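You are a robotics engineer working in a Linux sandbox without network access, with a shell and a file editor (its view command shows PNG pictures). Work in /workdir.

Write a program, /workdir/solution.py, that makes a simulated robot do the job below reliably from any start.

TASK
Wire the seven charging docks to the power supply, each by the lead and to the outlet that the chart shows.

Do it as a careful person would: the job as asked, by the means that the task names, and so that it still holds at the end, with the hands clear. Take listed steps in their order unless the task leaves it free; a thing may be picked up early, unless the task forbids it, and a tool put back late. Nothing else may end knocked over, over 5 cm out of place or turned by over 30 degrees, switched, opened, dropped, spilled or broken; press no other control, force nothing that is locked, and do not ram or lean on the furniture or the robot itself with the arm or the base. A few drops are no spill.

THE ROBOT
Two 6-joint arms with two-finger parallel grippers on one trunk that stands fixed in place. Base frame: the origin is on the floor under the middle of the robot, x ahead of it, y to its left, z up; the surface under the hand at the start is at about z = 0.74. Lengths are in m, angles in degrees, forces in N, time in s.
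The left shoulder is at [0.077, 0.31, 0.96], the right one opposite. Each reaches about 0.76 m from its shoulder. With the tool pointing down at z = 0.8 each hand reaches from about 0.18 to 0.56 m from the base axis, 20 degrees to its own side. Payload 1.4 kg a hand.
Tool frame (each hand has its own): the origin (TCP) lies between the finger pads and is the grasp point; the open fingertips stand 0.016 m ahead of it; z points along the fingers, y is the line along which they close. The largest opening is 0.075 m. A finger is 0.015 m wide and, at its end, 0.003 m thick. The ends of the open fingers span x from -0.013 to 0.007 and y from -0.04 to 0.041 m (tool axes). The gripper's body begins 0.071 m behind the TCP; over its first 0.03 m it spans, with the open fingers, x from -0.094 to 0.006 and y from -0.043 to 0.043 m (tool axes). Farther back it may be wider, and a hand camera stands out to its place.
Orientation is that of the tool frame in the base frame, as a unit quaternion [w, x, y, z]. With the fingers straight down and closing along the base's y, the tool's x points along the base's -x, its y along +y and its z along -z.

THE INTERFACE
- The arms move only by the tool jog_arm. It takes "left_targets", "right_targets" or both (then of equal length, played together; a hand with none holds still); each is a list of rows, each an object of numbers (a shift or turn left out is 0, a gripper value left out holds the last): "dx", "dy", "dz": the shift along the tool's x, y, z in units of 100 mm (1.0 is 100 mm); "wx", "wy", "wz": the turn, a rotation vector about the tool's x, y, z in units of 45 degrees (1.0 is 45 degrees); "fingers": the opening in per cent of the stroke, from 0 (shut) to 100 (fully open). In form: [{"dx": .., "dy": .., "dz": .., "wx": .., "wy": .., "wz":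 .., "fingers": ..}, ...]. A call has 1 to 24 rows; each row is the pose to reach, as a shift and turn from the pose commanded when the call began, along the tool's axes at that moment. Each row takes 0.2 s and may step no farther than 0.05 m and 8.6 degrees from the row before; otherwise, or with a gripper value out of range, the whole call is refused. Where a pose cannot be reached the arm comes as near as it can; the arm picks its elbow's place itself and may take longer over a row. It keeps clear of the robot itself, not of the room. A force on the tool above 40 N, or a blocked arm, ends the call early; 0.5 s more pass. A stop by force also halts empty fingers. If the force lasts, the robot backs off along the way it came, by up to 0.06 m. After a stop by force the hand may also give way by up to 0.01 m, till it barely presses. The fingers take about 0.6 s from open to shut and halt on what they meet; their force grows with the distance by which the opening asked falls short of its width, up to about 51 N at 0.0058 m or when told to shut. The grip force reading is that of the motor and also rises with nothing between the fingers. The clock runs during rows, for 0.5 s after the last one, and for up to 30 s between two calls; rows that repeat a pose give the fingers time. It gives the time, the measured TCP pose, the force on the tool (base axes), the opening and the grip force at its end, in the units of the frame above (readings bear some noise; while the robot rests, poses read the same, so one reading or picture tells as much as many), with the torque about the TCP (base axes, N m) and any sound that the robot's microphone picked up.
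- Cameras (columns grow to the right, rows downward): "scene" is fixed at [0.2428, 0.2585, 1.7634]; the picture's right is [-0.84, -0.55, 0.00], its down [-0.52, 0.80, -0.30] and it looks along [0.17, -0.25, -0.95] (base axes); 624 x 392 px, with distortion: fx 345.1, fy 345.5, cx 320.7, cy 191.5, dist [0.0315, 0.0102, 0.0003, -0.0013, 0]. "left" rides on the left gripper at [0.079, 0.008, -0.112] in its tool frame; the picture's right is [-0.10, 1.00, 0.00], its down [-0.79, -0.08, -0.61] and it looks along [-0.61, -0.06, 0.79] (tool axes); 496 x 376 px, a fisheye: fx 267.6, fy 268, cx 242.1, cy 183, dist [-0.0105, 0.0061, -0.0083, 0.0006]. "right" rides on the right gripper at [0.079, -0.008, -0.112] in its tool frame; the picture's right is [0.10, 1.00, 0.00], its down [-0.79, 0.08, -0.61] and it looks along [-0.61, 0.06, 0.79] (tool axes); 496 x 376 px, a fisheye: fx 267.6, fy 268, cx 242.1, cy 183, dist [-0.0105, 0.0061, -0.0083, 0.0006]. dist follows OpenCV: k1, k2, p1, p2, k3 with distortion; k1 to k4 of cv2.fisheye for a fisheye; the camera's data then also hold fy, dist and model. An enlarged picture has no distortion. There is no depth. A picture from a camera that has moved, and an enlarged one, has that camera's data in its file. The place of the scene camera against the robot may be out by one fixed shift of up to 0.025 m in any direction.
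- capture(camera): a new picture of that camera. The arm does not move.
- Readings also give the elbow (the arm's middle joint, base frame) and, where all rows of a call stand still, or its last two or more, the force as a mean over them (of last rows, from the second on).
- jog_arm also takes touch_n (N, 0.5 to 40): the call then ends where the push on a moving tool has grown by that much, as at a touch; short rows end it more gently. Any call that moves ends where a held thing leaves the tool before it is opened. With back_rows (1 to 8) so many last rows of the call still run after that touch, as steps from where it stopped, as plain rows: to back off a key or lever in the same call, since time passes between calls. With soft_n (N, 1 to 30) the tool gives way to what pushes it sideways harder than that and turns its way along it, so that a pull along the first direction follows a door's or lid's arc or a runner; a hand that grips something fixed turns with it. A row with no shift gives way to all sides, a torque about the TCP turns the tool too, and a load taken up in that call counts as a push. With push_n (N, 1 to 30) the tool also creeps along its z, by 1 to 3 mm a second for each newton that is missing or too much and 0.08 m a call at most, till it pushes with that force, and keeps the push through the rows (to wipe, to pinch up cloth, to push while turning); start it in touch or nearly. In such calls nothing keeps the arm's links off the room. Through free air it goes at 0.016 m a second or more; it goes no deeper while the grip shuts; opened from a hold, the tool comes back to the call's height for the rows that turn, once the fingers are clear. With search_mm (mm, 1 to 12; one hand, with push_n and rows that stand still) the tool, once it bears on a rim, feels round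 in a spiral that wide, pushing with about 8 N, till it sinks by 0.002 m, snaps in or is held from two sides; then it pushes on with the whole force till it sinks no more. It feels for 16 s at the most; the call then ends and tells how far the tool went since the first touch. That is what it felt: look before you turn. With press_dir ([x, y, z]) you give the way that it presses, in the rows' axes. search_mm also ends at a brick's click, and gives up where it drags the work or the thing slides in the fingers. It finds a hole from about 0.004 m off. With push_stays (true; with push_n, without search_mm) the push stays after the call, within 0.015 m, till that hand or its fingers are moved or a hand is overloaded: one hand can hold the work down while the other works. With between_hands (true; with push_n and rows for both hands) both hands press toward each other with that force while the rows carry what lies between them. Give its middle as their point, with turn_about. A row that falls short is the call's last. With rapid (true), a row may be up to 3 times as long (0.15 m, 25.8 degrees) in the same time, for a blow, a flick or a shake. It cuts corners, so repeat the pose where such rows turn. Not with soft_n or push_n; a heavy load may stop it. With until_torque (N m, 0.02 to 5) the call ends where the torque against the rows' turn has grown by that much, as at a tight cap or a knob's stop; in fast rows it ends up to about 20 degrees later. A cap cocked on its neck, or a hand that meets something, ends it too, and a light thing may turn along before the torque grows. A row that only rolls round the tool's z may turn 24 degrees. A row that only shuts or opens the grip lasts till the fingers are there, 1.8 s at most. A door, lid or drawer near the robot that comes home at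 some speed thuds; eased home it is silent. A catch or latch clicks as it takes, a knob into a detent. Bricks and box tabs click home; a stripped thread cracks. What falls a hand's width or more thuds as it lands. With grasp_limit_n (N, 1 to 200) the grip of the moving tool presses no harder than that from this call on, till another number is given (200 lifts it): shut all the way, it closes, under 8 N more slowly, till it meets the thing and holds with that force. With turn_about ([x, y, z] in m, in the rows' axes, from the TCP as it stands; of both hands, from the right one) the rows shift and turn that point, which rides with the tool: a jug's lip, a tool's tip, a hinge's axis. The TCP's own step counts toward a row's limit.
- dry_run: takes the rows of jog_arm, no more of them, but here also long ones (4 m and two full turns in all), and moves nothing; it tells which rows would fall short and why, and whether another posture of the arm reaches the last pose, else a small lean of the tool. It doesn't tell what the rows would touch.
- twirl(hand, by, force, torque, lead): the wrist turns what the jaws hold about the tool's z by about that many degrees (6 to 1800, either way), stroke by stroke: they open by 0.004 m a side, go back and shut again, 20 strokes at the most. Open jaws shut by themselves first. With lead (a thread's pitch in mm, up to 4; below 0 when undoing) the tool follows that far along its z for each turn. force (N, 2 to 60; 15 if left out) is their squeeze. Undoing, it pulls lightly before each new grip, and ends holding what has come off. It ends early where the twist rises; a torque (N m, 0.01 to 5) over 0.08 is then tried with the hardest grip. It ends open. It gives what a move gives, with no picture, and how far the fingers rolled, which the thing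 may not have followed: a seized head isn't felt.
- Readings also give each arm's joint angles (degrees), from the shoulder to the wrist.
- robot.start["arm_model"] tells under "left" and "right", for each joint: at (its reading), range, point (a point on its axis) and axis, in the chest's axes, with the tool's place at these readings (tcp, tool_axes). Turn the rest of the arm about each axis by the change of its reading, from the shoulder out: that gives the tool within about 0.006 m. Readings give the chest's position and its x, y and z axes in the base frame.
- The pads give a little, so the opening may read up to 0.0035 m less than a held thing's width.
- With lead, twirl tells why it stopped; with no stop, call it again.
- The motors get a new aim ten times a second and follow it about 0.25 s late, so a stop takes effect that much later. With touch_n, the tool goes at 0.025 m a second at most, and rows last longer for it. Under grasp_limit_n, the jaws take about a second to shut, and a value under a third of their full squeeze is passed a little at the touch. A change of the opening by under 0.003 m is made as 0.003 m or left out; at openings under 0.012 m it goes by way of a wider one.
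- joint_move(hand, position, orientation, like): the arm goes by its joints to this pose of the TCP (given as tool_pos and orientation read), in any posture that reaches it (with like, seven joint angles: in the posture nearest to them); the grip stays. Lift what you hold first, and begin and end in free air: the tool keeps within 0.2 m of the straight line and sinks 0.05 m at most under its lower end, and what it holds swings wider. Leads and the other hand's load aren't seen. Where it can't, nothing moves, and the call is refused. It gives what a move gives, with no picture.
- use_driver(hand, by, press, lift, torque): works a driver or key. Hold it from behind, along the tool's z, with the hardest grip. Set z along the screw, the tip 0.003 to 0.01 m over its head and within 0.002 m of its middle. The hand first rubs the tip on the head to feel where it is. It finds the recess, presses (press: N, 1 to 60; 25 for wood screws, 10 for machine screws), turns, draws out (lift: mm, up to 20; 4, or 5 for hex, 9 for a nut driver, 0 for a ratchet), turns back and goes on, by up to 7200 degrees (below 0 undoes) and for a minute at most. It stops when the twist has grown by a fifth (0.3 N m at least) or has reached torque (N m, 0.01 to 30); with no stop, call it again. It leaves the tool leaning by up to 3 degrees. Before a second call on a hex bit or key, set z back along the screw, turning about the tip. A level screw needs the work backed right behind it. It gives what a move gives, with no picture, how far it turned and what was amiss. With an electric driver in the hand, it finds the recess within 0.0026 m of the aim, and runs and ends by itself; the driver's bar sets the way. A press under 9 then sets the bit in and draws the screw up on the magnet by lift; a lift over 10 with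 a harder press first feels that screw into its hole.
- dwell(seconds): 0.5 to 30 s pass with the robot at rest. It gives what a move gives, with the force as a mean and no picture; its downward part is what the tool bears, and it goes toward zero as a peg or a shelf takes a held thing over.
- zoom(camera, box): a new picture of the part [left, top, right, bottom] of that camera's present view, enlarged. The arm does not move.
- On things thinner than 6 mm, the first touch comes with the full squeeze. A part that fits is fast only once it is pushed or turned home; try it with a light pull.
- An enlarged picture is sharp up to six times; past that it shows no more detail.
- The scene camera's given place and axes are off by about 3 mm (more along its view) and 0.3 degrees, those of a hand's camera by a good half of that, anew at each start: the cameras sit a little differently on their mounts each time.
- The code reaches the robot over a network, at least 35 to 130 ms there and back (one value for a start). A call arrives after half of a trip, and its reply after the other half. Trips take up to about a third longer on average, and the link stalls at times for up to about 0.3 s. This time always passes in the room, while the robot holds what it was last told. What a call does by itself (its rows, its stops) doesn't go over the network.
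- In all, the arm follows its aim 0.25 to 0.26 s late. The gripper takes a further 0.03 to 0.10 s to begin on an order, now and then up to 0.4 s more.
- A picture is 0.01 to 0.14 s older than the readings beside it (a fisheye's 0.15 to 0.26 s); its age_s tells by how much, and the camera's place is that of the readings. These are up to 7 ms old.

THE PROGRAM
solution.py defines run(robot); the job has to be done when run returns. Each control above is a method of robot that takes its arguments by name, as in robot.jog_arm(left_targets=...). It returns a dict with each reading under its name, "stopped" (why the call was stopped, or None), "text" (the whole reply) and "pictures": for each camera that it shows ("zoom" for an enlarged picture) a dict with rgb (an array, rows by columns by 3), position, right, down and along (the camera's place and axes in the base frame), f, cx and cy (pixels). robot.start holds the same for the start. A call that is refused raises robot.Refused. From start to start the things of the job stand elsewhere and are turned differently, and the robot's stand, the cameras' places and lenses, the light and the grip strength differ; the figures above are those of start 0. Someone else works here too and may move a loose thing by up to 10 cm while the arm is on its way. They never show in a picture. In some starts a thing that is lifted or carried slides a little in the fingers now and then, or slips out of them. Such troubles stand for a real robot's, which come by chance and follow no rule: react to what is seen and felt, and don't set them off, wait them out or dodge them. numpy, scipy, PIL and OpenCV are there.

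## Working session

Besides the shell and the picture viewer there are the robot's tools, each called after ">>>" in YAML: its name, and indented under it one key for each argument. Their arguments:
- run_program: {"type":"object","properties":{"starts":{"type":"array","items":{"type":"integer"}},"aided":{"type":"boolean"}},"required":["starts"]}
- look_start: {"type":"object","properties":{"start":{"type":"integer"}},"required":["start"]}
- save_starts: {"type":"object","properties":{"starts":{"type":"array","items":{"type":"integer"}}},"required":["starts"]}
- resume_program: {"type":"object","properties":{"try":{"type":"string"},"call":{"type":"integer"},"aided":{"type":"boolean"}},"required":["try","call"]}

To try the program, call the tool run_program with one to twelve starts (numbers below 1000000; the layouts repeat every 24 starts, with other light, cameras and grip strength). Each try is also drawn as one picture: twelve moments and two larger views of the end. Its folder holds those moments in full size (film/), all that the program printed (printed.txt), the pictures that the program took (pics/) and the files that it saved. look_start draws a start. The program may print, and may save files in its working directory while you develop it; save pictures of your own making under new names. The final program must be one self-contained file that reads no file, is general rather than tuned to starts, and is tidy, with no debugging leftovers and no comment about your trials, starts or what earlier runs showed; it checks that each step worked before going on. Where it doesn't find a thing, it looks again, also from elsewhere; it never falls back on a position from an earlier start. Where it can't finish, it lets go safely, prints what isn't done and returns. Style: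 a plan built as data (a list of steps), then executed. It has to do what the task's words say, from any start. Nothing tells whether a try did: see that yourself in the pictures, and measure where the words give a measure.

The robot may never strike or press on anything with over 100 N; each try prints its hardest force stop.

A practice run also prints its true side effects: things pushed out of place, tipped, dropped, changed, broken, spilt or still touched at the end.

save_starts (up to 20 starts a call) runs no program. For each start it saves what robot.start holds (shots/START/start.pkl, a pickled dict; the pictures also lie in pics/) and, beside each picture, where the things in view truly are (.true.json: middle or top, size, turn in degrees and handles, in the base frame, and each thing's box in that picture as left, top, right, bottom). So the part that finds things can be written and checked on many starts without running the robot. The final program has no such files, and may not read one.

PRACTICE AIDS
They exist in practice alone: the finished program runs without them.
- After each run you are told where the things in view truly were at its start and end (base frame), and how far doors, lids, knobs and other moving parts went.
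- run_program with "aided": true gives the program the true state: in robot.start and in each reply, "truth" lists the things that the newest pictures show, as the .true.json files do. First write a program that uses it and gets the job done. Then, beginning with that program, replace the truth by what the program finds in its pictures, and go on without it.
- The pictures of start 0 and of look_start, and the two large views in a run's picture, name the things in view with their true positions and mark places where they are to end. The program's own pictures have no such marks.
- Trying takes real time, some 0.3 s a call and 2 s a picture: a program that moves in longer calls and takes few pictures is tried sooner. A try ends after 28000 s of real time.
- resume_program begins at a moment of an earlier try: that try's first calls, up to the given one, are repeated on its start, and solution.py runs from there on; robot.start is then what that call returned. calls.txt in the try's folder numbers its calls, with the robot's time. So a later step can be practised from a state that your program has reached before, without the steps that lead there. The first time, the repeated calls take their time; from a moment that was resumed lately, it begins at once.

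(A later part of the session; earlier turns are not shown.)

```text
[c665 v126]   haul (18.4 1.0 55.2 h-0.0 p-1.5) strain 0.1 0.0133
[c668 v128] held (10.3 -0.5 -10.9 h0.1 p1.7) 0.65 heel [-7.64  0.52 -5.71] expected [-7.49  0.5  -5.84] w 0.0133
[c668 v128] socket True [ 0.   -0.62  0.2 ] tip [-11.95   2.47   1.06] bias [-0.09 -0.42  0.17 -0.41  0.08  0.  ] elbow 88
[c673 v128] near [-10.01   0.16   0.01]
[c674 v128] poke [ 4.55 -1.44 -4.18]
[c675 v128]   push (4, 4) [ 6.24 -1.93 -2.34] 0.0133 
[c676 v128]   stop: stopped in row 3 (right hand): the arm was blocked; the commanded pose is now the measured one
[c676 v128]   push (8, 11, 11) [ 5.19 -1.41 -3.44] 0.0133 
[c678 v128]   stop: stopped in row 7 (right hand): the arm was blocked; the commanded pose is now the measured one
[c678 v128]   push (11, 15, 18, 20, 20) [ 5.92 -1.46 -2.59] 0.0133 
[c680 v128]   stop: stopped in row 9 (right hand): the arm was blocked; the commanded pose is now the measured one
[c680 v128]   push (12, 18, 23, 26, 26) [15.88 -0.53  0.81] 0.0133 snap
[c684 v128] ===== check_all ()
[c695 v132] shortfalls {'battery dock': [0.2, -0.1], 'mister dock': [0.0, -0.0], 'outlet 1': [0.9, 1.3], 'outlet 2': [-0.4, -0.1], 'outlet 3': [-0.0, -0.0], 'outlet 4': [-0.0, 0.2], 'outlet 5': [0.0, 0.0], 'outlet 6': [-0.4, 0.1], 'outlet 7': [-0.0, -0.0], 'pager dock': [-0.1], 'radio dock': [-0.4, -0.2], 'scanner dock': [0.2, 0.0], 'scrubber dock': [-0.1, 0.0], 'torch dock': [0.2]} set()
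[c695 v132] ===== finish ()
real time 1303 in calls 1067

start 51: the program ran to its end; ended at 1357 s after 912 calls; force stops 0; side effects: none; picture: runs/021_start51/film.png
truly, at the start (base frame, m): red lead middle [0.408, 0.228, 0.743]; red plug middle [0.499, 0.228, 0.747], turned 113.0 degrees; red plug middle [0.517, 0.186, 0.747], turned 113.0 degrees; blue lead middle [0.317, 0.176, 0.743]; blue plug middle [0.431, 0.203, 0.747], turned 92.0 degrees; blue plug middle [0.433, 0.157, 0.747], turned 92.0 degrees; yellow lead middle [0.274, 0.053, 0.743]; yellow plug middle [0.381, 0.102, 0.747], turned 103.0 degrees; yellow plug middle [0.391, 0.057, 0.747], turned 103.0 degrees; green lead middle [0.354, 0.009, 0.743]; green plug middle [0.456, 0.072, 0.747], turned 101.0 degrees; green plug middle [0.465, 0.027, 0.747], turned 101.0 degrees; white lead middle [0.297, -0.143, 0.743]; white plug middle [0.393, -0.076, 0.747], turned 114.0 degrees; white plug middle [0.412, -0.118, 0.747], turned 114.0 degrees; orange lead middle [0.41, -0.311, 0.743]
truly, at the end (base frame, m): red lead middle [0.462, 0.199, 0.768]; red plug middle [0.556, 0.16, 0.819], turned 90.0 degrees; red plug middle [0.481, 0.1, 0.764], turned 90.0 degrees; blue lead middle [0.43, -0.035, 0.803]; blue plug middle [0.556, -0.02, 0.819], turned 90.0 degrees; blue plug middle [0.481, 0.02, 0.764], turned 90.0 degrees; yellow lead middle [0.445, -0.111, 0.785]; yellow plug middle [0.556, -0.11, 0.819], turned 93.0 degrees; yellow plug middle [0.481, -0.14, 0.764], turned 89.0 degrees; green lead middle [0.439, 0.17, 0.778]; green plug middle [0.481, 0.06, 0.764], turned 90.0 degrees; green plug middle [0.556, 0.25, 0.819], turned 90.0 degrees; white lead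 middle [0.437, 0.065, 0.768]; white plug middle [0.481, -0.02, 0.764], turned 90.0 degrees; white plug middle [0.556, 0.07, 0.819], turned 90.0 degrees; orange lead middle [0.429, -0.22, 0.767]
 
[c836 v160]   stop: stopped in row 8 (right hand): the arm was blocked; the commanded pose is now the measured one
[c836 v160]   push (12, 18, 23, 26, 26) [16.61 -0.63  2.44] 0.0137 snap
[c840 v160] ===== check_all ()
[c851 v164] shortfalls {'battery dock': [-0.1, -0.0], 'mister dock': [0.0, -0.0], 'outlet 1': [0.1, 0.2], 'outlet 2': [-0.2, -0.0], 'outlet 3': [-0.0, -0.1], 'outlet 4': [-0.1, 0.0], 'outlet 5': [-0.1, -0.1], 'outlet 6': [1.7, 1.8], 'outlet 7': [-0.0, -0.1], 'pager dock': [-0.1], 'radio dock': [-0.4, -0.4], 'scanner dock': [0.4, 0.2], 'scrubber dock': [0.2, 0.2], 'torch dock': [0.1]} set()
[c851 v164] ===== reseat ('outlet 6', np.float64(0.0017831529450745842))
[c859 v166] hover (-13.1 -78.6 0.6 h-1.9 p1.8) 0.78 (-18.2 -78.0 4.5 h-1.1 p0.0) 0.59 (-15.4 -78.3 12.1 h-0.2 p0.7) 0.15
[c862 v166] down 6.7 [ 4.39 -5.72  5.72]
[c863 v166] grip 0.0129
[c876 v170] shortfalls {'battery dock': [-0.2, -0.0], 'mister dock': [0.1, 0.1], 'outlet 1': [0.1, 0.2], 'outlet 2': [-0.1, 0.0], 'outlet 3': [-0.0, -0.1], 'outlet 4': [-0.1, 0.1], 'outlet 5': [-0.1, -0.1], 'outlet 6': [1.8, 1.7], 'outlet 7': [-0.0, -0.1], 'pager dock': [-0.1], 'radio dock': [-0.4, -0.5], 'scanner dock': [0.2, 0.2], 'scrubber dock': [0.2, 0.2], 'torch dock': [0.1]} set()
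[c876 v170] ===== reseat ('outlet 6', np.float64(0.0017426065624018203))
[c884 v172] hover (-12.3 -80.9 0.8 h1.5 p0.8) 0.68 (-13.7 -79.8 5.6 h2.3 p-0.7) 0.37 (-18.2 -80.3 11.1 h1.2 p0.1) 0.36
[c889 v172] down 7.6 [ 2.16 -3.1   3.86]
[c890 v172] grip 0.0133
[c891 v172]   push (4, 4) [13.87 -2.44  3.09] 0.0133 
[c892 v172]   push (8, 11, 11) [16.63 -0.82  4.01] 0.0133 
[c893 v172]   stop: stopped in row 5 (left hand): the arm was blocked; the commanded pose is now the measured one
[c893 v172]   push (11, 15, 18, 20, 20) [15.21 -2.43  3.93] 0.0133 
[c895 v172]   stop: stopped in row 7 (left hand): the arm was blocked; the commanded pose is now the measured one
[c895 v172]   push (12, 18, 23, 26, 26) [15.81 -2.41  4.72] 0.0133 
[c897 v172]   push (0, 0) [10.06 -5.95  4.23] 0.0133 
[c911 v176] shortfalls {'battery dock': [-0.2, -0.2], 'mister dock': [0.2, -0.2], 'outlet 1': [0.1, 0.2], 'outlet 2': [-0.1, -0.0], 'outlet 3': [-0.0, -0.1], 'outlet 4': [-0.1, 0.1], 'outlet 5': [-0.1, -0.1], 'outlet 6': [0.8, 0.6], 'outlet 7': [-0.0, -0.3], 'pager dock': [0.0], 'radio dock': [-0.5, -0.4], 'scanner dock': [0.3, 0.2], 'scrubber dock': [0.2, 0.1], 'torch dock': [0.1]} set()
[c911 v176] ===== finish ()
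real time 1791 in calls 1518

start 52: the program ran to its end; ended at 1026 s after 671 calls; force stops 0; side effects: none; picture: runs/021_start52/film.png
truly, at the start (base frame, m): red lead middle [0.423, 0.164, 0.743]; red plug middle [0.506, 0.245, 0.747], turned 122.0 degrees; red plug middle [0.533, 0.208, 0.747], turned 124.0 degrees; blue lead middle [0.338, 0.167, 0.744]; blue plug middle [0.454, 0.179, 0.748], turned 82.0 degrees; blue plug middle [0.451, 0.13, 0.748], turned 80.0 degrees; yellow lead middle [0.298, 0.086, 0.743]; yellow plug middle [0.415, 0.092, 0.747], turned 81.0 degrees; yellow plug middle [0.408, 0.046, 0.747], turned 81.0 degrees; green lead middle [0.291, -0.002, 0.743]; green plug middle [0.408, 0.003, 0.747], turned 81.0 degrees; green plug middle [0.401, -0.042, 0.747], turned 81.0 degrees; white lead middle [0.309, -0.098, 0.743]; white plug middle [0.426, -0.099, 0.747], turned 78.0 degrees; white plug middle [0.417, -0.144, 0.747], turned 78.0 degrees; orange lead middle [0.338, -0.193, 0.743]
truly, at the end (base frame, m): red lead middle [0.432, 0.179, 0.771]; red plug middle [0.556, 0.16, 0.819], turned 90.0 degrees; red plug middle [0.481, 0.1, 0.764], turned 90.0 degrees; blue lead middle [0.446, -0.05, 0.802]; blue plug middle [0.481, 0.02, 0.764], turned 90.0 degrees; blue plug middle [0.556, -0.02, 0.819], turned 90.0 degrees; yellow lead middle [0.426, -0.083, 0.771]; yellow plug middle [0.556, -0.11, 0.819], turned 90.0 degrees; yellow plug middle [0.481, -0.14, 0.764], turned 90.0 degrees; green lead middle [0.433, 0.175, 0.775]; green plug middle [0.481, 0.06, 0.764], turned 90.0 degrees; green plug middle [0.556, 0.25, 0.819], turned 90.0 degrees; white lead middle [0.435, 0.065, 0.772]; white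 plug middle [0.481, -0.02, 0.764], turned 89.0 degrees; white plug middle [0.556, 0.07, 0.819], turned 90.0 degrees; orange lead middle [0.424, -0.216, 0.768]
6.8 2.1 -11.6 h0.0 p2.2) 0.69 heel [-4.23 -2.06 -5.15] expected [-4.78 -2.02 -4.8 ] w 0.0133
[c616 v124] socket True [0.   0.63 0.69] tip [-14.36  -2.23  -0.77] bias [-0.01  0.22 -0.52  0.1   0.09 -0.05] elbow 90
[c619 v124] near [-5.28 -0.26  0.08]
[c620 v124] poke [4.05 0.23 0.1 ]
[c621 v124]   push (4, 4) [5.62 0.74 1.36] 0.0133 
[c622 v124]   push (8, 11, 11) [9.89 1.68 2.42] 0.0133 
[c623 v124]   push (11, 15, 18, 20, 20) [19.31  2.75  3.97] 0.0133 snap
[c627 v124] ===== connect ('scrubber dock',)
[c629 v125] survey left 199 blue(-114.4 171.3 -19.3 h74.3 p-1.8)
[c631 v126] crossing 0
[c631 v126] choice insert right 0.01 (-112.5 168.5 -20.4 h75.5 p-1.5) 1 place (-112.5 168.5 -20.4 h75.5 p-1.5) hold (11.0 0.0 -11.0 h0.0 p0.0)
[c635 v127] hover (-110.5 175.9 -16.0 h75.5 p1.5) 1.00 (-111.1 173.1 -14.1 h75.6 p-0.5) 1.00 (-112.2 168.3 -10.8 h75.8 p-3.6) 0.94 (-110.8 174.5 -15.0 h75.5 p0.6) 1.00
[c637 v127] down 0.8 [-0.57 -1.78  0.79]
[c638 v127] grip 0.0133
[c640 v128] held (12.8 -0.0 -11.1 h0.1 p1.5) 0.7 heel [-10.12   0.05  -5.5 ] expected [-8.27  0.   -5.01] w 0.0133
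[c640 v128] fit True draped False
[c641 v128]   haul (-125.3 123.6 79.7 h76.0 p0.3) strain 0.1 0.0133
[c642 v128]   haul (-75.0 85.7 80.2 h50.8 p0.1) strain 0.2 0.0133
[c643 v128]   haul (-31.3 41.0 81.2 h25.3 p-1.2) strain 0.2 0.0133
[c644 v128]   haul (15.7 1.2 80.3 h-0.1 p-1.6) strain 0.2 0.0133
[c645 v128]   haul (16.1 -1.3 55.2 h-0.2 p-1.7) strain 0.3 0.0133
[c648 v130] held (12.7 0.0 -11.0 h0.3 p1.8) 0.72 heel [-10.06   0.05  -5.56] expected [-10.12   0.05  -5.5 ] w 0.0133
[c648 v130] socket True [-0.   -0.46  2.03] tip [-13.32  -0.08  -1.21] bias [-0.02  0.05 -0.42 -0.07  0.16 -0.02] elbow 66
[c651 v130] near [-4.18  0.38 -0.25]
[c652 v130] poke [ 6.46 -0.08 -1.12]
[c653 v130]   push (4, 4) [ 8.01 -0.25 -0.17] 0.0133 
[c654 v130]   push (8, 11, 11) [12.69 -1.34  0.74] 0.0133 
[c655 v130]   push (11, 15, 18, 20, 20) [18.2  -2.75  2.24] 0.0133 
[c656 v130]   push (12, 18, 23, 26, 26) [24.03 -3.36  2.97] 0.0133 snap
[c660 v130] ===== check_all ()
[c670 v134] shortfalls {'battery dock': [-0.1, -0.0], 'mister dock': [0.1, -0.0], 'outlet 1': [0.1, 0.2], 'outlet 2': [-0.3, -0.2], 'outlet 3': [-0.2, -0.0], 'outlet 4': [-0.1, 0.1], 'outlet 5': [0.2, 0.2], 'outlet 6': [-0.4, 0.1], 'outlet 7': [0.1, -0.0], 'pager dock': [-0.0], 'radio dock': [0.0, -0.0], 'scanner dock': [0.2, 0.0], 'scrubber dock': [0.1, -0.0], 'torch dock': [-0.0]} set()
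[c670 v134] ===== finish ()
real time 1243 in calls 996

start 53: the program ran to its end; ended at 1119 s after 727 calls; force stops 0; side effects: none; picture: runs/021_start53/film.png
truly, at the start (base frame, m): red lead middle [0.308, 0.224, 0.744]; red plug middle [0.408, 0.287, 0.747], turned 111.0 degrees; red plug middle [0.422, 0.243, 0.748], turned 112.0 degrees; blue lead middle [0.421, 0.208, 0.743]; blue plug middle [0.527, 0.258, 0.747], turned 103.0 degrees; blue plug middle [0.539, 0.213, 0.747], turned 103.0 degrees; yellow lead middle [0.264, 0.066, 0.743]; yellow plug middle [0.375, 0.104, 0.747], turned 97.0 degrees; yellow plug middle [0.381, 0.058, 0.747], turned 97.0 degrees; green lead middle [0.282, -0.002, 0.743]; green plug middle [0.397, 0.021, 0.747], turned 90.0 degrees; green plug middle [0.397, -0.025, 0.747], turned 90.0 degrees; white lead middle [0.284, -0.144, 0.744]; white plug middle [0.378, -0.083, 0.747], turned 108.0 degrees; white plug middle [0.403, -0.121, 0.747], turned 107.0 degrees; orange lead middle [0.276, -0.195, 0.744]
truly, at the end (base frame, m): red lead middle [0.432, 0.179, 0.771]; red plug middle [0.556, 0.16, 0.819], turned 90.0 degrees; red plug middle [0.481, 0.1, 0.764], turned 90.0 degrees; blue lead middle [0.424, -0.035, 0.801]; blue plug middle [0.556, -0.02, 0.819], turned 90.0 degrees; blue plug middle [0.481, 0.02, 0.764], turned 90.0 degrees; yellow lead middle [0.427, -0.083, 0.77]; yellow plug middle [0.556, -0.11, 0.819], turned 90.0 degrees; yellow plug middle [0.481, -0.14, 0.764], turned 90.0 degrees; green lead middle [0.433, 0.175, 0.774]; green plug middle [0.481, 0.06, 0.764], turned 90.0 degrees; green plug middle [0.556, 0.25, 0.819], turned 90.0 degrees; white lead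 middle [0.462, -0.031, 0.777]; white plug middle [0.481, -0.02, 0.764], turned 90.0 degrees; white plug middle [0.556, 0.07, 0.819], turned 90.0 degrees; orange lead middle [0.426, -0.204, 0.766]
33]   stop: stopped in row 5 (left hand): the arm was blocked; the commanded pose is now the measured one
[c662 v133]   push (11, 15, 18, 20, 20) [ 9.99 -0.44  2.77] 0.0133 
[c664 v133]   stop: stopped in row 9 (left hand): the arm was blocked; the commanded pose is now the measured one
[c664 v133]   push (12, 18, 23, 26, 26) [15.54  0.12  3.86] 0.0133 snap
[c668 v133] ===== connect ('scrubber dock',)
[c672 v134] survey right 0
[c674 v135] survey right 0
[c678 v137] survey right -35
[c680 v138] survey right -35
[c684 v140] survey right 65 blue(-137.0 230.3 -19.1 h64.7 p-5.0)
[c687 v141] crossing 0
[c687 v141] choice insert right 0.00 (-137.5 228.4 -20.6 h66.2 p-2.0) 1 place (-137.5 228.4 -20.6 h66.2 p-2.0) hold (11.0 0.0 -11.0 h0.0 p0.0)
[c691 v142] hover (-132.5 233.5 -16.0 h66.1 p1.4) 1.00 (-133.6 230.9 -14.1 h66.2 p-0.5) 1.00 (-135.3 226.7 -11.0 h66.3 p-3.5) 1.00 (-133.2 231.8 -14.8 h66.2 p0.3) 1.00
[c695 v142] down 1.3 [-0.67  1.17  1.28]
[c696 v142] grip 0.0134
[c698 v143] held (10.2 -2.8 -11.2 h-0.3 p1.2) 0.76 heel [-7.53  2.74 -5.47] expected [-6.48  0.   -4.9 ] w 0.0134
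[c698 v143] fit True draped False
[c699 v143]   haul (-159.9 184.9 78.9 h66.9 p0.0) strain 0.1 0.0134
[c700 v143]   haul (-113.9 140.9 79.9 h50.5 p-0.2) strain 0.1 0.0134
[c701 v143]   haul (-68.9 95.8 80.2 h33.6 p-0.5) strain 0.2 0.0134
[c702 v143]   haul (-25.2 48.0 81.3 h17.1 p-0.8) strain 0.5 0.0134
[c703 v143]   haul (18.5 2.5 82.3 h0.2 p-1.5) strain 0.4 0.0134
[c704 v143]   haul (18.7 4.9 55.3 h0.4 p-1.1) strain 0.1 0.0134
[c707 v145] held (9.8 -2.8 -11.0 h-0.2 p1.0) 0.74 heel [-7.13  2.77 -5.68] expected [-7.53  2.74 -5.47] w 0.0134
[c707 v145] socket True [-0.   -0.18  1.62] tip [-13.05  -0.82  -0.76] bias [-0.05  0.12 -0.5  -0.11  0.09 -0.08] elbow 65
[c708 v145] near [-3.25 -0.34  0.36]
[c709 v145] poke [ 6.   -0.09 -1.12]
[c710 v145]   push (4, 4) [ 8.12 -0.88  0.3 ] 0.0134 
[c711 v145]   push (8, 11, 11) [13.15 -2.83  1.27] 0.0134 
[c712 v145]   push (11, 15, 18, 20, 20) [21.47 -4.62  2.83] 0.0134 snap
[c716 v145] ===== check_all ()
[c726 v149] shortfalls {'battery dock': [0.0, 0.0], 'mister dock': [0.1, 0.0], 'outlet 1': [0.0, 0.2], 'outlet 2': [-0.1, 0.0], 'outlet 3': [0.0, -0.1], 'outlet 4': [-0.1, 0.9], 'outlet 5': [-0.2, -0.8], 'outlet 6': [-0.1, 0.1], 'outlet 7': [0.1, -0.1], 'pager dock': [-0.1], 'radio dock': [0.1, -0.2], 'scanner dock': [0.2, -0.0], 'scrubber dock': [0.3, 0.2], 'torch dock': [-0.1]} set()
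[c726 v149] ===== finish ()
real time 1450 in calls 1211

start 54: the program ran to its end; ended at 1082 s after 705 calls; force stops 0; side effects: none; picture: runs/021_start54/film.png
truly, at the start (base frame, m): red lead middle [0.417, 0.108, 0.743]; red plug middle [0.498, 0.194, 0.747], turned 124.0 degrees; red plug middle [0.523, 0.156, 0.747], turned 124.0 degrees; blue lead middle [0.287, 0.153, 0.743]; blue plug middle [0.393, 0.103, 0.747], turned 53.0 degrees; blue plug middle [0.366, 0.068, 0.747], turned 55.0 degrees; yellow lead middle [0.286, 0.03, 0.743]; yellow plug middle [0.402, 0.011, 0.747], turned 69.0 degrees; yellow plug middle [0.385, -0.032, 0.747], turned 69.0 degrees; green lead middle [0.351, -0.06, 0.743]; green plug middle [0.466, -0.082, 0.747], turned 68.0 degrees; green plug middle [0.449, -0.125, 0.747], turned 68.0 degrees; white lead middle [0.31, -0.226, 0.743]; white plug middle [0.424, -0.199, 0.747], turned 92.0 degrees; white plug middle [0.426, -0.244, 0.747], turned 92.0 degrees; orange lead middle [0.335, -0.321, 0.745]
truly, at the end (base frame, m): red lead middle [0.423, 0.068, 0.768]; red plug middle [0.556, 0.06, 0.819], turned 90.0 degrees; red plug middle [0.481, 0.0, 0.764], turned 90.0 degrees; blue lead middle [0.423, -0.134, 0.801]; blue plug middle [0.556, -0.12, 0.819], turned 90.0 degrees; blue plug middle [0.481, -0.08, 0.764], turned 90.0 degrees; yellow lead middle [0.442, -0.175, 0.779]; yellow plug middle [0.481, -0.24, 0.764], turned 90.0 degrees; yellow plug middle [0.556, -0.21, 0.819], turned 90.0 degrees; green lead middle [0.436, 0.074, 0.777]; green plug middle [0.481, -0.04, 0.764], turned 90.0 degrees; green plug middle [0.556, 0.15, 0.819], turned 90.0 degrees; white lead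 middle [0.433, -0.036, 0.774]; white plug middle [0.481, -0.12, 0.764], turned 90.0 degrees; white plug middle [0.556, -0.03, 0.819], turned 90.0 degrees; orange lead middle [0.423, -0.316, 0.768]
stop: stopped in row 5 (right hand): the arm was blocked; the commanded pose is now the measured one
[c652 v126]   push (11, 15, 18, 20, 20) [12.65 -0.34  0.43] 0.0135 
[c654 v126]   stop: stopped in row 9 (right hand): the arm was blocked; the commanded pose is now the measured one
[c654 v126]   push (12, 18, 23, 26, 26) [18.03 -0.53  1.61] 0.0134 snap
[c658 v126] ===== connect ('scrubber dock',)
[c662 v127] survey left 243 blue(-143.6 242.6 -19.1 h76.4 p1.1)
[c664 v128] crossing 0
[c664 v128] choice insert right 0.02 (-147.0 245.8 -20.3 h75.7 p-1.5) 1 place (-147.0 245.8 -20.3 h75.7 p-1.5) hold (9.0 0.0 -11.0 h0.0 p0.0)
[c668 v129] hover (-144.1 252.4 -16.4 h75.6 p1.4) 1.00 (-144.7 249.5 -14.4 h75.7 p-0.5) 1.00 (-145.9 244.0 -10.7 h76.1 p-4.1) 0.85 (-144.3 251.2 -15.6 h75.6 p0.8) 1.00
[c670 v129] down -0.1 [-0.94 -1.61 -0.08]
[c671 v129] grip 0.0133
[c673 v130] held (9.3 -1.3 -10.4 h0.0 p1.2) 0.76 heel [-6.66  1.33 -6.35] expected [-7.37  0.   -6.31] w 0.0133
[c673 v130] fit True draped False
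[c674 v130]   haul (-160.0 199.9 80.1 h75.6 p0.3) strain 0.2 0.0133
[c675 v130]   haul (-113.8 151.1 78.9 h56.9 p-0.1) strain 0.4 0.0133
[c676 v130]   haul (-69.5 101.3 78.7 h37.9 p-1.0) strain 0.1 0.0133
[c677 v130]   haul (-22.2 52.8 81.2 h18.9 p-0.9) strain 0.2 0.0133
[c678 v130]   haul (18.5 1.3 78.0 h0.2 p-1.3) strain 0.2 0.0133
[c679 v130]   haul (19.6 2.4 54.6 h0.1 p-1.3) strain 0.1 0.0133
[c682 v132] held (9.1 -1.3 -10.2 h0.2 p1.2) 0.69 heel [-6.41  1.36 -6.49] expected [-6.66  1.33 -6.35] w 0.0133
[c682 v132] socket True [ 0.   -0.2  -0.06] tip [-13.66  -0.38   1.91] bias [-0.04 -0.03 -0.36 -0.12  0.11  0.06] elbow 91
[c685 v132] near [-5.11 -0.01  0.14]
[c686 v132] poke [ 4.19 -0.24 -0.75]
[c687 v132]   push (4, 4) [ 5.92 -1.03  1.32] 0.0133 
[c688 v132]   push (8, 11, 11) [ 9.4  -2.94  2.23] 0.0133 
[c689 v132]   stop: stopped in row 5 (right hand): the arm was blocked; the commanded pose is now the measured one
[c689 v132]   push (11, 15, 18, 20, 20) [15.11 -0.47  1.56] 0.0133 snap
[c693 v132] ===== check_all ()
[c704 v136] shortfalls {'battery dock': [-0.0, -0.0], 'mister dock': [0.0, 0.0], 'outlet 1': [0.0, 0.1], 'outlet 2': [-0.1, -0.1], 'outlet 3': [-0.1, -0.1], 'outlet 4': [0.1, 0.2], 'outlet 5': [0.0, -0.1], 'outlet 6': [-0.1, 0.2], 'outlet 7': [-0.0, -0.1], 'pager dock': [-0.1], 'radio dock': [-0.3, 0.1], 'scanner dock': [0.4, -0.0], 'scrubber dock': [-0.1, -0.2], 'torch dock': [0.1]} set()
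[c704 v136] ===== finish ()
real time 1353 in calls 1116

start 55: the program ran to its end; ended at 1556 s after 948 calls; force stops 0; side effects: none; picture: runs/021_start55/film.png
truly, at the start (base frame, m): red lead middle [0.391, 0.255, 0.743]; red plug middle [0.501, 0.293, 0.747], turned 97.0 degrees; red plug middle [0.507, 0.247, 0.747], turned 97.0 degrees; blue lead middle [0.268, 0.097, 0.744]; blue plug middle [0.356, 0.178, 0.747], turned 124.0 degrees; blue plug middle [0.379, 0.132, 0.748], turned 117.0 degrees; yellow lead middle [0.328, 0.147, 0.744]; yellow plug middle [0.447, 0.134, 0.747], turned 72.0 degrees; yellow plug middle [0.426, 0.089, 0.747], turned 73.0 degrees; green lead middle [0.344, 0.063, 0.743]; green plug middle [0.458, 0.032, 0.747], turned 64.0 degrees; green plug middle [0.437, -0.008, 0.747], turned 64.0 degrees; white lead middle [0.282, -0.08, 0.743]; white plug middle [0.398, -0.098, 0.747], turned 70.0 degrees; white plug middle [0.383, -0.141, 0.747], turned 70.0 degrees; orange lead middle [0.265, -0.222, 0.743]
truly, at the end (base frame, m): red lead middle [0.432, 0.181, 0.768]; red plug middle [0.556, 0.16, 0.819], turned 89.0 degrees; red plug middle [0.48, 0.1, 0.763], turned 90.0 degrees; blue lead middle [0.438, -0.027, 0.787]; blue plug middle [0.481, 0.02, 0.764], turned -91.0 degrees; blue plug middle [0.556, -0.02, 0.819], turned 92.0 degrees; yellow lead middle [0.432, -0.075, 0.778]; yellow plug middle [0.556, -0.11, 0.819], turned 89.0 degrees; yellow plug middle [0.48, -0.139, 0.764], turned 87.0 degrees; green lead middle [0.437, 0.171, 0.77]; green plug middle [0.481, 0.061, 0.764], turned 89.0 degrees; green plug middle [0.555, 0.249, 0.818], turned 94.0 degrees; white lead middle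 [0.44, 0.066, 0.769]; white plug middle [0.481, -0.02, 0.764], turned 91.0 degrees; white plug middle [0.555, 0.07, 0.819], turned 91.0 degrees; orange lead middle [0.424, -0.215, 0.768]
1 56.4 h0.2 p3.5) strain 0.5 0.0135
[c890 v168] held (14.4 0.9 -13.0 h-0.3 p-3.1) 0.76 heel [-11.32  -0.96  -4.5 ] expected [-10.5   -0.91  -4.96] w 0.0135
[c890 v168] socket True [0.   0.9  2.05] tip [-11.73  -0.63  -0.66] bias [-0.01  0.16 -0.48  0.16  0.19  0.02] elbow 68
[c893 v168] near [-3.96 -0.36  0.3 ]
[c894 v168] poke [ 6.58 -0.22 -1.  ]
[c895 v168]   push (4, 4) [8.77 0.88 0.27] 0.0135 
[c896 v168]   push (8, 11, 11) [12.84  3.19  1.78] 0.0135 
[c897 v168]   push (11, 15, 18, 20, 20) [21.96  6.06  3.27] 0.0135 snap
[c901 v168] ===== check_all ()
[c910 v172] shortfalls {'battery dock': [-0.2, -0.2], 'mister dock': [0.1, -0.0], 'outlet 1': [1.4, 1.4], 'outlet 2': [0.0, -0.0], 'outlet 3': [-0.2, -0.1], 'outlet 4': [-0.0, 0.1], 'outlet 5': [-0.1, 0.1], 'outlet 6': [-0.2, -0.1], 'outlet 7': [0.8, 0.5], 'pager dock': [-0.2], 'radio dock': [-1.0, -0.2], 'scanner dock': [-0.2, 0.3], 'scrubber dock': [0.2, -0.2], 'torch dock': [0.5]} set()
[c910 v172] ===== reseat ('outlet 1', np.float64(0.0013946774206950938))
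[c918 v174] hover (-13.2 122.0 -0.0 h-2.8 p-0.3) 1.00 (-16.9 122.0 2.4 h-2.7 p-2.7) 1.00 (-18.3 122.8 10.6 h-0.5 p0.5) 0.24
[c923 v174] down 0.9 [-1.05 -0.37  0.91]
[c924 v174] grip 0.0135
[c925 v174]   push (4, 4) [12.79  0.24  1.48] 0.0135 
[c926 v174]   stop: stopped in row 3 (left hand): the arm was blocked; the commanded pose is now the measured one
[c926 v174]   push (8, 11, 11) [12.61  0.17  0.79] 0.0135 
[c928 v174]   stop: stopped in row 7 (left hand): the arm was blocked; the commanded pose is now the measured one
[c928 v174]   push (11, 15, 18, 20, 20) [14.09  0.16  1.19] 0.0135 
[c930 v174]   stop: stopped in row 9 (left hand): the arm was blocked; the commanded pose is now the measured one
[c930 v174]   push (12, 18, 23, 26, 26) [15.38  0.4   2.2 ] 0.0135 
[c932 v174]   push (0, 0) [10.52 -3.96  1.79] 0.0135 
[c933 v174]   stop: stopped in row 10 (left hand): the arm was blocked; the commanded pose is now the measured one
[c933 v174]   push (10, 18, 24, 28, 31, 31) [15.33  1.    2.99] 0.0135 
[c947 v178] shortfalls {'battery dock': [-0.3, -0.3], 'mister dock': [0.0, 0.1], 'outlet 1': [0.4, 0.5], 'outlet 2': [-0.2, -0.1], 'outlet 3': [-0.1, -0.1], 'outlet 4': [-0.0, 0.0], 'outlet 5': [-0.1, 0.2], 'outlet 6': [-0.1, -0.1], 'outlet 7': [0.7, 0.5], 'pager dock': [-0.2], 'radio dock': [-0.8, -0.6], 'scanner dock': [-0.1, 0.2], 'scrubber dock': [0.1, -0.2], 'torch dock': [1.0]} set()
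[c947 v178] ===== finish ()
real time 2056 in calls 1799

start 56: the program ran to its end; ended at 1612 s after 985 calls; force stops 2, the hardest at 40 N; side effects: none; picture: runs/021_start56/film.png
truly, at the start (base frame, m): red lead middle [0.378, 0.177, 0.744]; red plug middle [0.498, 0.184, 0.747], turned 85.0 degrees; red plug middle [0.484, 0.142, 0.747], turned 88.0 degrees; blue lead middle [0.336, 0.13, 0.744]; blue plug middle [0.441, 0.08, 0.747], turned 56.0 degrees; blue plug middle [0.418, 0.047, 0.747], turned 55.0 degrees; yellow lead middle [0.323, -0.061, 0.743]; yellow plug middle [0.431, -0.015, 0.747], turned 102.0 degrees; yellow plug middle [0.44, -0.06, 0.747], turned 102.0 degrees; green lead middle [0.335, -0.15, 0.743]; green plug middle [0.444, -0.108, 0.747], turned 100.0 degrees; green plug middle [0.452, -0.153, 0.747], turned 100.0 degrees; white lead middle [0.328, -0.252, 0.743]; white plug middle [0.432, -0.198, 0.747], turned 106.0 degrees; white plug middle [0.445, -0.242, 0.747], turned 106.0 degrees; orange lead middle [0.366, -0.326, 0.743]
truly, at the end (base frame, m): red lead middle [0.431, -0.001, 0.793]; red plug middle [0.556, 0.06, 0.819], turned 90.0 degrees; red plug middle [0.48, -0.001, 0.764], turned 93.0 degrees; blue lead middle [0.425, -0.07, 0.785]; blue plug middle [0.556, -0.12, 0.819], turned 89.0 degrees; blue plug middle [0.48, -0.081, 0.764], turned 91.0 degrees; yellow lead middle [0.426, -0.183, 0.771]; yellow plug middle [0.556, -0.21, 0.819], turned 89.0 degrees; yellow plug middle [0.481, -0.24, 0.764], turned 90.0 degrees; green lead middle [0.448, 0.066, 0.783]; green plug middle [0.48, -0.04, 0.765], turned 90.0 degrees; green plug middle [0.556, 0.15, 0.819], turned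 90.0 degrees; white lead middle [0.421, -0.062, 0.774]; white plug middle [0.48, -0.12, 0.764], turned 89.0 degrees; white plug middle [0.556, -0.03, 0.818], turned 90.0 degrees; orange lead middle [0.424, -0.315, 0.767]
0138
[c917 v178] fit True draped False
[c918 v178]   haul (-70.3 115.6 81.3 h133.0 p4.1) strain 0.5 0.0135
[c919 v178]   haul (-23.5 63.1 85.2 h66.2 p1.6) strain 0.5 0.0135
[c920 v178]   haul (12.8 -0.1 82.8 h0.1 p0.2) strain 0.3 0.0135
[c921 v178]   haul (12.4 -0.2 59.5 h0.2 p-0.1) strain 0.3 0.0135
[c924 v180] held (16.3 0.9 -12.8 h0.2 p0.2) 0.72 heel [-13.52  -0.91  -4.01] expected [-13.62  -1.08  -4.03] w 0.0135
[c924 v180] socket True [-0.   -0.58  0.14] tip [-14.27   0.88  -2.25] bias [ 0.   -0.1  -0.54  0.01  0.54  0.05] elbow 95
[c931 v180] near [-6.98  0.44 -0.58]
[c932 v180] poke [ 6.36  0.14 -0.54]
[c933 v180]   push (4, 4) [ 7.66 -0.6   1.39] 0.0135 
[c934 v180]   push (8, 11, 11) [12.08 -1.57  2.83] 0.0135 
[c935 v180]   stop: stopped in row 5 (right hand): the arm was blocked; the commanded pose is now the measured one
[c935 v180]   push (11, 15, 18, 20, 20) [17.25  0.15  1.37] 0.0135 snap
[c950 v184] shortfalls {'battery dock': [0.1, -0.1], 'mister dock': [-0.0, 0.0], 'outlet 1': [0.2, 0.1], 'outlet 2': [-0.3, -0.7], 'outlet 3': [0.4, 0.2], 'outlet 4': [0.8, 0.9], 'outlet 5': [-0.2, -0.2], 'outlet 6': [-0.4, 0.1], 'outlet 7': [0.1, -0.0], 'pager dock': [-0.0], 'radio dock': [0.2, -0.6], 'scanner dock': [2.1, 1.3], 'scrubber dock': [-0.7, -0.4], 'torch dock': [-0.3]} set()
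[c950 v184] ===== reseat ('scanner dock', np.float64(0.0017211808322835018))
[c957 v186] hover (61.8 89.7 55.8 h1.6 p2.2) 1.00 (58.3 89.5 58.1 h1.7 p-0.2) 1.00 (57.7 88.5 65.9 h-0.4 p0.5) 0.22
[c963 v186] down 1.6 [0.33 1.13 1.55]
[c964 v186] grip 0.0135
[c965 v186]   push (4, 4) [12.09 -0.85  3.4 ] 0.0135 
[c966 v186]   push (8, 11, 11) [15.23 -3.19  4.73] 0.0135 
[c967 v186]   push (11, 15, 18, 20, 20) [18.11 -5.58  6.46] 0.0135 
[c968 v186]   push (0, 0) [10.23  3.73  3.72] 0.0135 
[c969 v186]   stop: stopped in row 10 (right hand): the force on the tool passed its limit at 40 N (the readings are from after the stop); the commanded pose is now the measured one
[c969 v186]   push (10, 18, 24, 28, 31, 31) [15.2  -1.4   4.72] 0.0135 
[c984 v190] shortfalls {'battery dock': [0.0, -0.1], 'mister dock': [-0.0, 0.1], 'outlet 1': [0.2, 0.1], 'outlet 2': [-0.3, -0.6], 'outlet 3': [0.4, 0.2], 'outlet 4': [0.9, 0.9], 'outlet 5': [-0.1, -0.2], 'outlet 6': [-0.2, 0.1], 'outlet 7': [0.0, -0.0], 'pager dock': [-0.1], 'radio dock': [0.1, -0.4], 'scanner dock': [0.7, 0.3], 'scrubber dock': [-0.4, -0.4], 'torch dock': [-0.4]} set()
[c984 v190] ===== finish ()
real time 2021 in calls 1745

start 57: the program ran to its end; ended at 1211 s after 762 calls; force stops 0; side effects: none; picture: runs/021_start57/film.png
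truly, at the start (base frame, m): red lead middle [0.281, 0.147, 0.743]; red plug middle [0.398, 0.125, 0.747], turned 63.0 degrees; red plug middle [0.377, 0.083, 0.747], turned 63.0 degrees; blue lead middle [0.348, -0.006, 0.743]; blue plug middle [0.456, 0.039, 0.747], turned 101.0 degrees; blue plug middle [0.465, -0.006, 0.747], turned 101.0 degrees; yellow lead middle [0.255, -0.104, 0.743]; yellow plug middle [0.366, -0.068, 0.747], turned 97.0 degrees; yellow plug middle [0.372, -0.113, 0.747], turned 97.0 degrees; green lead middle [0.357, -0.154, 0.743]; green plug middle [0.459, -0.092, 0.747], turned 106.0 degrees; green plug middle [0.472, -0.136, 0.747], turned 106.0 degrees; white lead middle [0.325, -0.288, 0.743]; white plug middle [0.428, -0.233, 0.747], turned 107.0 degrees; white plug middle [0.442, -0.276, 0.747], turned 107.0 degrees; orange lead middle [0.403, -0.374, 0.743]
truly, at the end (base frame, m): red lead middle [0.42, 0.013, 0.769]; red plug middle [0.556, 0.01, 0.819], turned 90.0 degrees; red plug middle [0.481, -0.05, 0.764], turned 90.0 degrees; blue lead middle [0.422, -0.182, 0.802]; blue plug middle [0.556, -0.17, 0.819], turned 89.0 degrees; blue plug middle [0.48, -0.13, 0.764], turned 90.0 degrees; yellow lead middle [0.426, -0.233, 0.771]; yellow plug middle [0.556, -0.26, 0.819], turned 90.0 degrees; yellow plug middle [0.481, -0.29, 0.764], turned 90.0 degrees; green lead middle [0.436, 0.023, 0.778]; green plug middle [0.481, -0.09, 0.764], turned 89.0 degrees; green plug middle [0.556, 0.1, 0.82], turned 91.0 degrees; white lead middle [0.435, -0.085, 0.769]; white plug middle [0.481, -0.17, 0.764], turned 89.0 degrees; white plug middle [0.556, -0.08, 0.819], turned 90.0 degrees; orange lead middle [0.424, -0.365,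 0.767]
h59.7 p-1.1)
[c705 v133] crossing 35
[c705 v133] choice tug left 0.28 (-120.0 219.2 -18.7 h61.8 p-1.4) 1 place (-148.7 167.0 -22.7 h60.1 p0.0) hold (5.7 0.0 -9.4 h0.0 p27.0)
[c706 v133] tug blue (-155.0 130.0 -17.5 h60.0 p0.0)
[c710 v134] cable -1.0 0.79
[c712 v134] down 1.4 [-0.05  0.26  1.37]
[c713 v134] grip 0.0019
[c714 v134]   haul (-161.0 139.5 -15.1 h60.4 p-27.3) strain 0.2 0.0019
[c715 v134]   haul (-183.0 82.3 -18.5 h60.0 p-27.0) strain 0.4 0.0019
[c722 v135] survey right 130 blue(-161.3 137.0 -19.8 h72.5 p5.2)
[c724 v136] crossing 0
[c724 v136] choice insert right 0.00 (-160.8 140.9 -19.8 h70.2 p-3.0) 1 place (-160.8 140.9 -19.8 h70.2 p-3.0) hold (11.0 0.0 -11.0 h0.0 p0.0)
[c727 v137] hover (-159.8 142.9 -17.7 h69.6 p0.3) 1.00 (-160.6 140.0 -15.5 h69.9 p-1.9) 1.00 (-162.3 134.2 -11.2 h70.5 p-6.0) 0.63 (-160.0 142.4 -17.3 h69.6 p0.1) 1.00
[c729 v137] down 1.4 [-0.92  0.46  1.42]
[c730 v137] grip 0.0135
[c732 v138] held (13.4 -1.5 -11.4 h-0.0 p2.9) 0.74 heel [-10.83   1.54  -4.95] expected [-4.01  0.   -2.54] w 0.0135
[c732 v138] fit True draped False
[c733 v138]   haul (-175.5 97.6 80.8 h70.1 p-0.2) strain 0.5 0.0135
[c734 v138]   haul (-110.6 66.3 80.7 h47.0 p-0.9) strain 0.5 0.0135
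[c735 v138]   haul (-45.9 34.6 81.4 h23.5 p-2.4) strain 0.3 0.0135
[c736 v138]   haul (16.8 2.7 81.3 h-0.1 p-2.9) strain 0.4 0.0135
[c737 v138]   haul (14.2 1.0 55.8 h0.1 p-3.1) strain 0.5 0.0135
[c740 v140] held (12.5 -1.6 -10.9 h0.3 p2.4) 0.76 heel [-9.93  1.65 -5.51] expected [-10.83   1.54  -4.95] w 0.0135
[c740 v140] socket True [ 0.   -0.43 -0.29] tip [-13.76  -0.52   0.62] bias [ 0.05  0.08 -0.24 -0.15  0.17  0.12] elbow 97
[c742 v140] near [-6.13  0.35  0.14]
[c743 v140] poke [ 4.46 -0.67  0.01]
[c744 v140]   push (4, 4) [ 6.73 -1.56  1.09] 0.0135 
[c745 v140]   push (8, 11, 11) [11.62 -3.2   3.  ] 0.0135 
[c746 v140]   stop: stopped in row 5 (right hand): the arm was blocked; the commanded pose is now the measured one
[c746 v140]   push (11, 15, 18, 20, 20) [15.43 -0.84  2.44] 0.0135 snap
[c750 v140] ===== check_all ()
[c761 v144] shortfalls {'battery dock': [0.3, 0.1], 'mister dock': [0.1, 0.1], 'outlet 1': [0.0, -0.1], 'outlet 2': [-0.1, -0.1], 'outlet 3': [0.2, 0.2], 'outlet 4': [-0.3, -0.1], 'outlet 5': [0.1, 0.2], 'outlet 6': [-0.6, 0.0], 'outlet 7': [-0.1, -0.1], 'pager dock': [-0.0], 'radio dock': [-0.1, -0.2], 'scanner dock': [0.4, 0.2], 'scrubber dock': [-0.0, 0.0], 'torch dock': [-0.0]} set()
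[c761 v144] ===== finish ()
real time 1411 in calls 1179

start 58: the program ran to its end; ended at 1406 s after 949 calls; force stops 0; side effects: none; picture: runs/021_start58/film.png
truly, at the start (base frame, m): red lead middle [0.258, 0.16, 0.743]; red plug middle [0.367, 0.203, 0.747], turned 100.0 degrees; red plug middle [0.375, 0.158, 0.747], turned 100.0 degrees; blue lead middle [0.333, 0.03, 0.743]; blue plug middle [0.441, 0.076, 0.747], turned 102.0 degrees; blue plug middle [0.45, 0.031, 0.747], turned 102.0 degrees; yellow lead middle [0.259, -0.001, 0.744]; yellow plug middle [0.376, -0.008, 0.748], turned 77.0 degrees; yellow plug middle [0.365, -0.051, 0.747], turned 77.0 degrees; green lead middle [0.341, -0.098, 0.743]; green plug middle [0.448, -0.046, 0.747], turned 98.0 degrees; green plug middle [0.454, -0.091, 0.747], turned 98.0 degrees; white lead middle [0.258, -0.204, 0.745]; white plug middle [0.372, -0.174, 0.747], turned 98.0 degrees; white plug middle [0.373, -0.212, 0.748], turned 92.0 degrees; orange lead middle [0.268, -0.222, 0.744]
truly, at the end (base frame, m): red lead middle [0.43, 0.079, 0.768]; red plug middle [0.556, 0.06, 0.819], turned 90.0 degrees; red plug middle [0.481, 0.0, 0.764], turned 90.0 degrees; blue lead middle [0.478, -0.158, 0.803]; blue plug middle [0.556, -0.12, 0.819], turned 90.0 degrees; blue plug middle [0.481, -0.08, 0.764], turned 90.0 degrees; yellow lead middle [0.42, -0.196, 0.784]; yellow plug middle [0.556, -0.21, 0.819], turned 89.0 degrees; yellow plug middle [0.481, -0.24, 0.764], turned 90.0 degrees; green lead middle [0.44, 0.075, 0.774]; green plug middle [0.481, -0.04, 0.764], turned 89.0 degrees; green plug middle [0.556, 0.15, 0.819], turned 91.0 degrees; white lead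 middle [0.428, -0.073, 0.771]; white plug middle [0.481, -0.121, 0.764], turned 93.0 degrees; white plug middle [0.555, -0.03, 0.818], turned 91.0 degrees; orange lead middle [0.457, -0.251, 0.779]
row 8 (right hand): the arm was blocked; the commanded pose is now the measured one
[c828 v145]   push (12, 18, 23, 26, 26) [15.44 -0.48  3.66] 0.0134 
[c830 v145]   push (0, 0) [9.13 2.56 1.76] 0.0134 
[c831 v145]   stop: stopped in row 10 (right hand): the arm was blocked; the commanded pose is now the measured one
[c831 v145]   push (10, 18, 24, 28, 31, 31) [16.91  0.    5.48] 0.0134 
[c835 v145] ===== connect ('mister dock',)
[c837 v146] survey right 115 yellow(-132.9 30.0 -18.7 h76.6 p-4.0)
[c839 v147] crossing 30
[c839 v147] choice insert right 0.25 (-130.7 32.3 -19.5 h79.1 p-1.0) 1 place (-130.7 32.3 -19.5 h79.1 p-1.0) hold (11.0 0.0 -11.0 h0.0 p0.0)
[c842 v148] hover (-132.0 35.6 -17.5 h78.7 p0.7) 0.97 (-132.5 32.0 -15.1 h79.3 p-1.6) 0.96 (-133.1 24.7 -10.5 h80.4 p-4.8) 0.70 (-132.2 34.6 -16.8 h78.9 p0.2) 0.96
[c845 v148] down 0.9 [ 0.11 -0.19  0.87]
[c846 v148] grip 0.0134
[c848 v149] held (8.6 0.3 -12.0 h0.4 p0.6) 0.74 heel [-5.8  -0.27 -4.78] expected [-7.33  0.   -5.16] w 0.0134
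[c848 v149] fit True draped False
[c849 v149]   haul (-134.6 -13.6 83.7 h78.9 p1.0) strain 1.2 0.0134
[c850 v149]   haul (-86.6 -38.3 79.2 h52.6 p-0.3) strain 0.1 0.0134
[c851 v149]   haul (-30.0 -63.9 80.6 h25.9 p-0.4) strain 0.2 0.0134
[c852 v149]   haul (18.1 -89.5 81.7 h-0.1 p-1.1) strain 0.4 0.0134
[c853 v149]   haul (20.7 -89.8 56.7 h-0.4 p-0.6) strain 0.3 0.0134
[c856 v151] held (8.7 0.4 -12.0 h0.5 p0.7) 0.8 heel [-5.92 -0.3  -4.75] expected [-5.8  -0.27 -4.78] w 0.0134
[c856 v151] socket True [ 0.   -0.23 -0.14] tip [-13.38   0.32  -0.04] bias [-0.06 -0.07 -0.36 -0.3   0.21  0.14] elbow 91
[c860 v151] near [-7.33 -0.04 -0.53]
[c861 v151] poke [ 5.09  0.05 -0.08]
[c862 v151]   push (4, 4) [6.8  0.67 0.31] 0.0134 
[c863 v151]   push (8, 11, 11) [11.48  0.96  1.4 ] 0.0134 
[c864 v151]   push (11, 15, 18, 20, 20) [16.17  0.8   2.79] 0.0134 
[c865 v151]   stop: stopped in row 8 (right hand): the arm was blocked; the commanded pose is now the measured one
[c865 v151]   push (12, 18, 23, 26, 26) [15.26  0.22  1.09] 0.0134 snap
[c880 v155] shortfalls {'battery dock': [-0.0, -0.2], 'mister dock': [0.0, 0.0], 'outlet 1': [-0.0, -0.0], 'outlet 2': [-0.1, -0.2], 'outlet 3': [-0.3, -0.1], 'outlet 4': [-0.1, 0.1], 'outlet 5': [0.1, 0.3], 'outlet 6': [-0.1, -0.0], 'outlet 7': [-0.0, 0.1], 'pager dock': [0.0], 'radio dock': [-0.6, 0.0], 'scanner dock': [0.9, 1.1], 'scrubber dock': [-0.3, -0.2], 'torch dock': [0.2]} set()
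[c880 v155] ===== finish ()
real time 1822 in calls 1562

start 91: the program ran to its end; ended at 1414 s after 908 calls; force stops 0; side effects: none; picture: runs/021_start91/film.png
truly, at the start (base frame, m): red lead middle [0.391, 0.122, 0.744]; red plug middle [0.49, 0.184, 0.747], turned 110.0 degrees; red plug middle [0.507, 0.142, 0.747], turned 111.0 degrees; blue lead middle [0.356, 0.1, 0.746]; blue plug middle [0.474, 0.084, 0.748], turned 75.0 degrees; blue plug middle [0.456, 0.038, 0.747], turned 69.0 degrees; yellow lead middle [0.288, -0.03, 0.743]; yellow plug middle [0.403, -0.013, 0.747], turned 87.0 degrees; yellow plug middle [0.401, -0.059, 0.747], turned 87.0 degrees; green lead middle [0.309, -0.113, 0.743]; green plug middle [0.425, -0.1, 0.747], turned 85.0 degrees; green plug middle [0.421, -0.146, 0.747], turned 85.0 degrees; white lead middle [0.306, -0.234, 0.743]; white plug middle [0.413, -0.189, 0.747], turned 99.0 degrees; white plug middle [0.423, -0.234, 0.747], turned 104.0 degrees; orange lead middle [0.26, -0.3, 0.745]
truly, at the end (base frame, m): red lead middle [0.425, 0.053, 0.774]; red plug middle [0.556, 0.06, 0.819], turned 90.0 degrees; red plug middle [0.48, 0.001, 0.764], turned 88.0 degrees; blue lead middle [0.437, -0.06, 0.775]; blue plug middle [0.556, -0.12, 0.819], turned 90.0 degrees; blue plug middle [0.481, -0.08, 0.764], turned 89.0 degrees; yellow lead middle [0.434, -0.172, 0.773]; yellow plug middle [0.556, -0.21, 0.819], turned 90.0 degrees; yellow plug middle [0.481, -0.24, 0.764], turned 89.0 degrees; green lead middle [0.428, 0.062, 0.791]; green plug middle [0.48, -0.039, 0.764], turned 87.0 degrees; green plug middle [0.556, 0.15, 0.819], turned 91.0 degrees; white lead middle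 [0.436, -0.037, 0.766]; white plug middle [0.481, -0.12, 0.764], turned 89.0 degrees; white plug middle [0.555, -0.03, 0.818], turned 90.0 degrees; orange lead middle [0.444, -0.314, 0.772]
 heel [-0.33  0.06 -2.25] expected [-5.86  0.   -0.8 ] w 0.0134
[c852 v157] fit False draped False
[c852 v157] put blue (-110.0 80.0 -17.5 h0.0 p0.0)
[c853 v157]   haul (-100.7 81.6 25.7 h-0.8 p3.1) strain 0.4 0.0134
[c854 v157]   haul (-102.7 79.4 -2.0 h-0.3 p2.6) strain 0.4 0.0134
[c861 v158] survey right 25 blue(-90.7 77.9 -19.1 h-32.1 p-4.4)
[c863 v159] crossing 81
[c863 v159] choice insert right 0.17 (-90.0 74.1 -19.4 h-21.6 p-15.3) 1 place (-90.0 74.1 -19.4 h-21.6 p-15.3) hold (14.0 0.0 -11.0 h0.0 p0.0)
[c866 v160] hover (-84.9 75.3 -17.1 h-22.0 p-19.0) 0.98 (-88.5 76.4 -13.2 h-21.6 p-21.4) 1.00 (-92.5 77.8 -10.3 h-21.9 p-18.8) 0.81 (-84.5 74.7 -14.6 h-23.9 p-4.8) 0.66
[c869 v160] down 1.7 [0.15 1.15 1.71]
[c870 v160] grip 0.0134
[c872 v161] held (9.9 0.1 -11.7 h0.4 p-1.4) 0.72 heel [-6.98 -0.02 -5.31] expected [-11.45   0.    -4.54] w 0.0134
[c872 v161] fit True draped False
[c873 v161]   haul (-132.8 98.3 80.5 h-22.5 p-17.6) strain 0.5 0.0134
[c874 v161]   haul (-82.6 65.9 80.5 h-14.5 p-11.9) strain 0.4 0.0134
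[c875 v161]   haul (-31.6 31.5 79.9 h-7.8 p-5.1) strain 0.3 0.0134
[c876 v161]   haul (15.5 -1.6 78.1 h-0.1 p0.8) strain 0.2 0.0134
[c877 v161]   haul (19.4 2.3 58.4 h-0.3 p1.5) strain 0.6 0.0134
[c880 v163] held (8.5 -0.0 -11.0 h0.1 p-2.2) 0.74 heel [-5.51  0.02 -6.09] expected [-6.98 -0.02 -5.31] w 0.0134
[c880 v163] socket True [ 0.   -0.72  0.18] tip [-14.5    1.53   0.02] bias [-0.12 -0.12 -0.26 -0.34  0.11  0.09] elbow 90
[c886 v163] near [-3.3   0.42 -0.07]
[c887 v163] poke [ 5.03  0.03 -0.14]
[c888 v163]   push (4, 4) [ 6.32 -0.46  1.43] 0.0134 
[c889 v163]   push (8, 11, 11) [10.27 -1.51  2.44] 0.0134 
[c890 v163]   stop: stopped in row 5 (right hand): the arm was blocked; the commanded pose is now the measured one
[c890 v163]   push (11, 15, 18, 20, 20) [11.8  -0.35  1.69] 0.0134 
[c892 v163]   stop: stopped in row 9 (right hand): the arm was blocked; the commanded pose is now the measured one
[c892 v163]   push (12, 18, 23, 26, 26) [16.51 -0.74  2.81] 0.0134 snap
[c896 v163] ===== check_all ()
[c907 v167] shortfalls {'battery dock': [0.1, -0.1], 'mister dock': [0.2, 0.2], 'outlet 1': [0.1, 0.2], 'outlet 2': [0.0, 0.3], 'outlet 3': [-0.2, 0.0], 'outlet 4': [-0.2, 0.2], 'outlet 5': [-0.2, -0.0], 'outlet 6': [-0.4, 0.1], 'outlet 7': [-0.1, -0.1], 'pager dock': [-0.2], 'radio dock': [-0.6, -0.5], 'scanner dock': [0.3, 0.9], 'scrubber dock': [0.1, 0.1], 'torch dock': [0.2]} set()
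[c907 v167] ===== finish ()
real time 1971 in calls 1711
```

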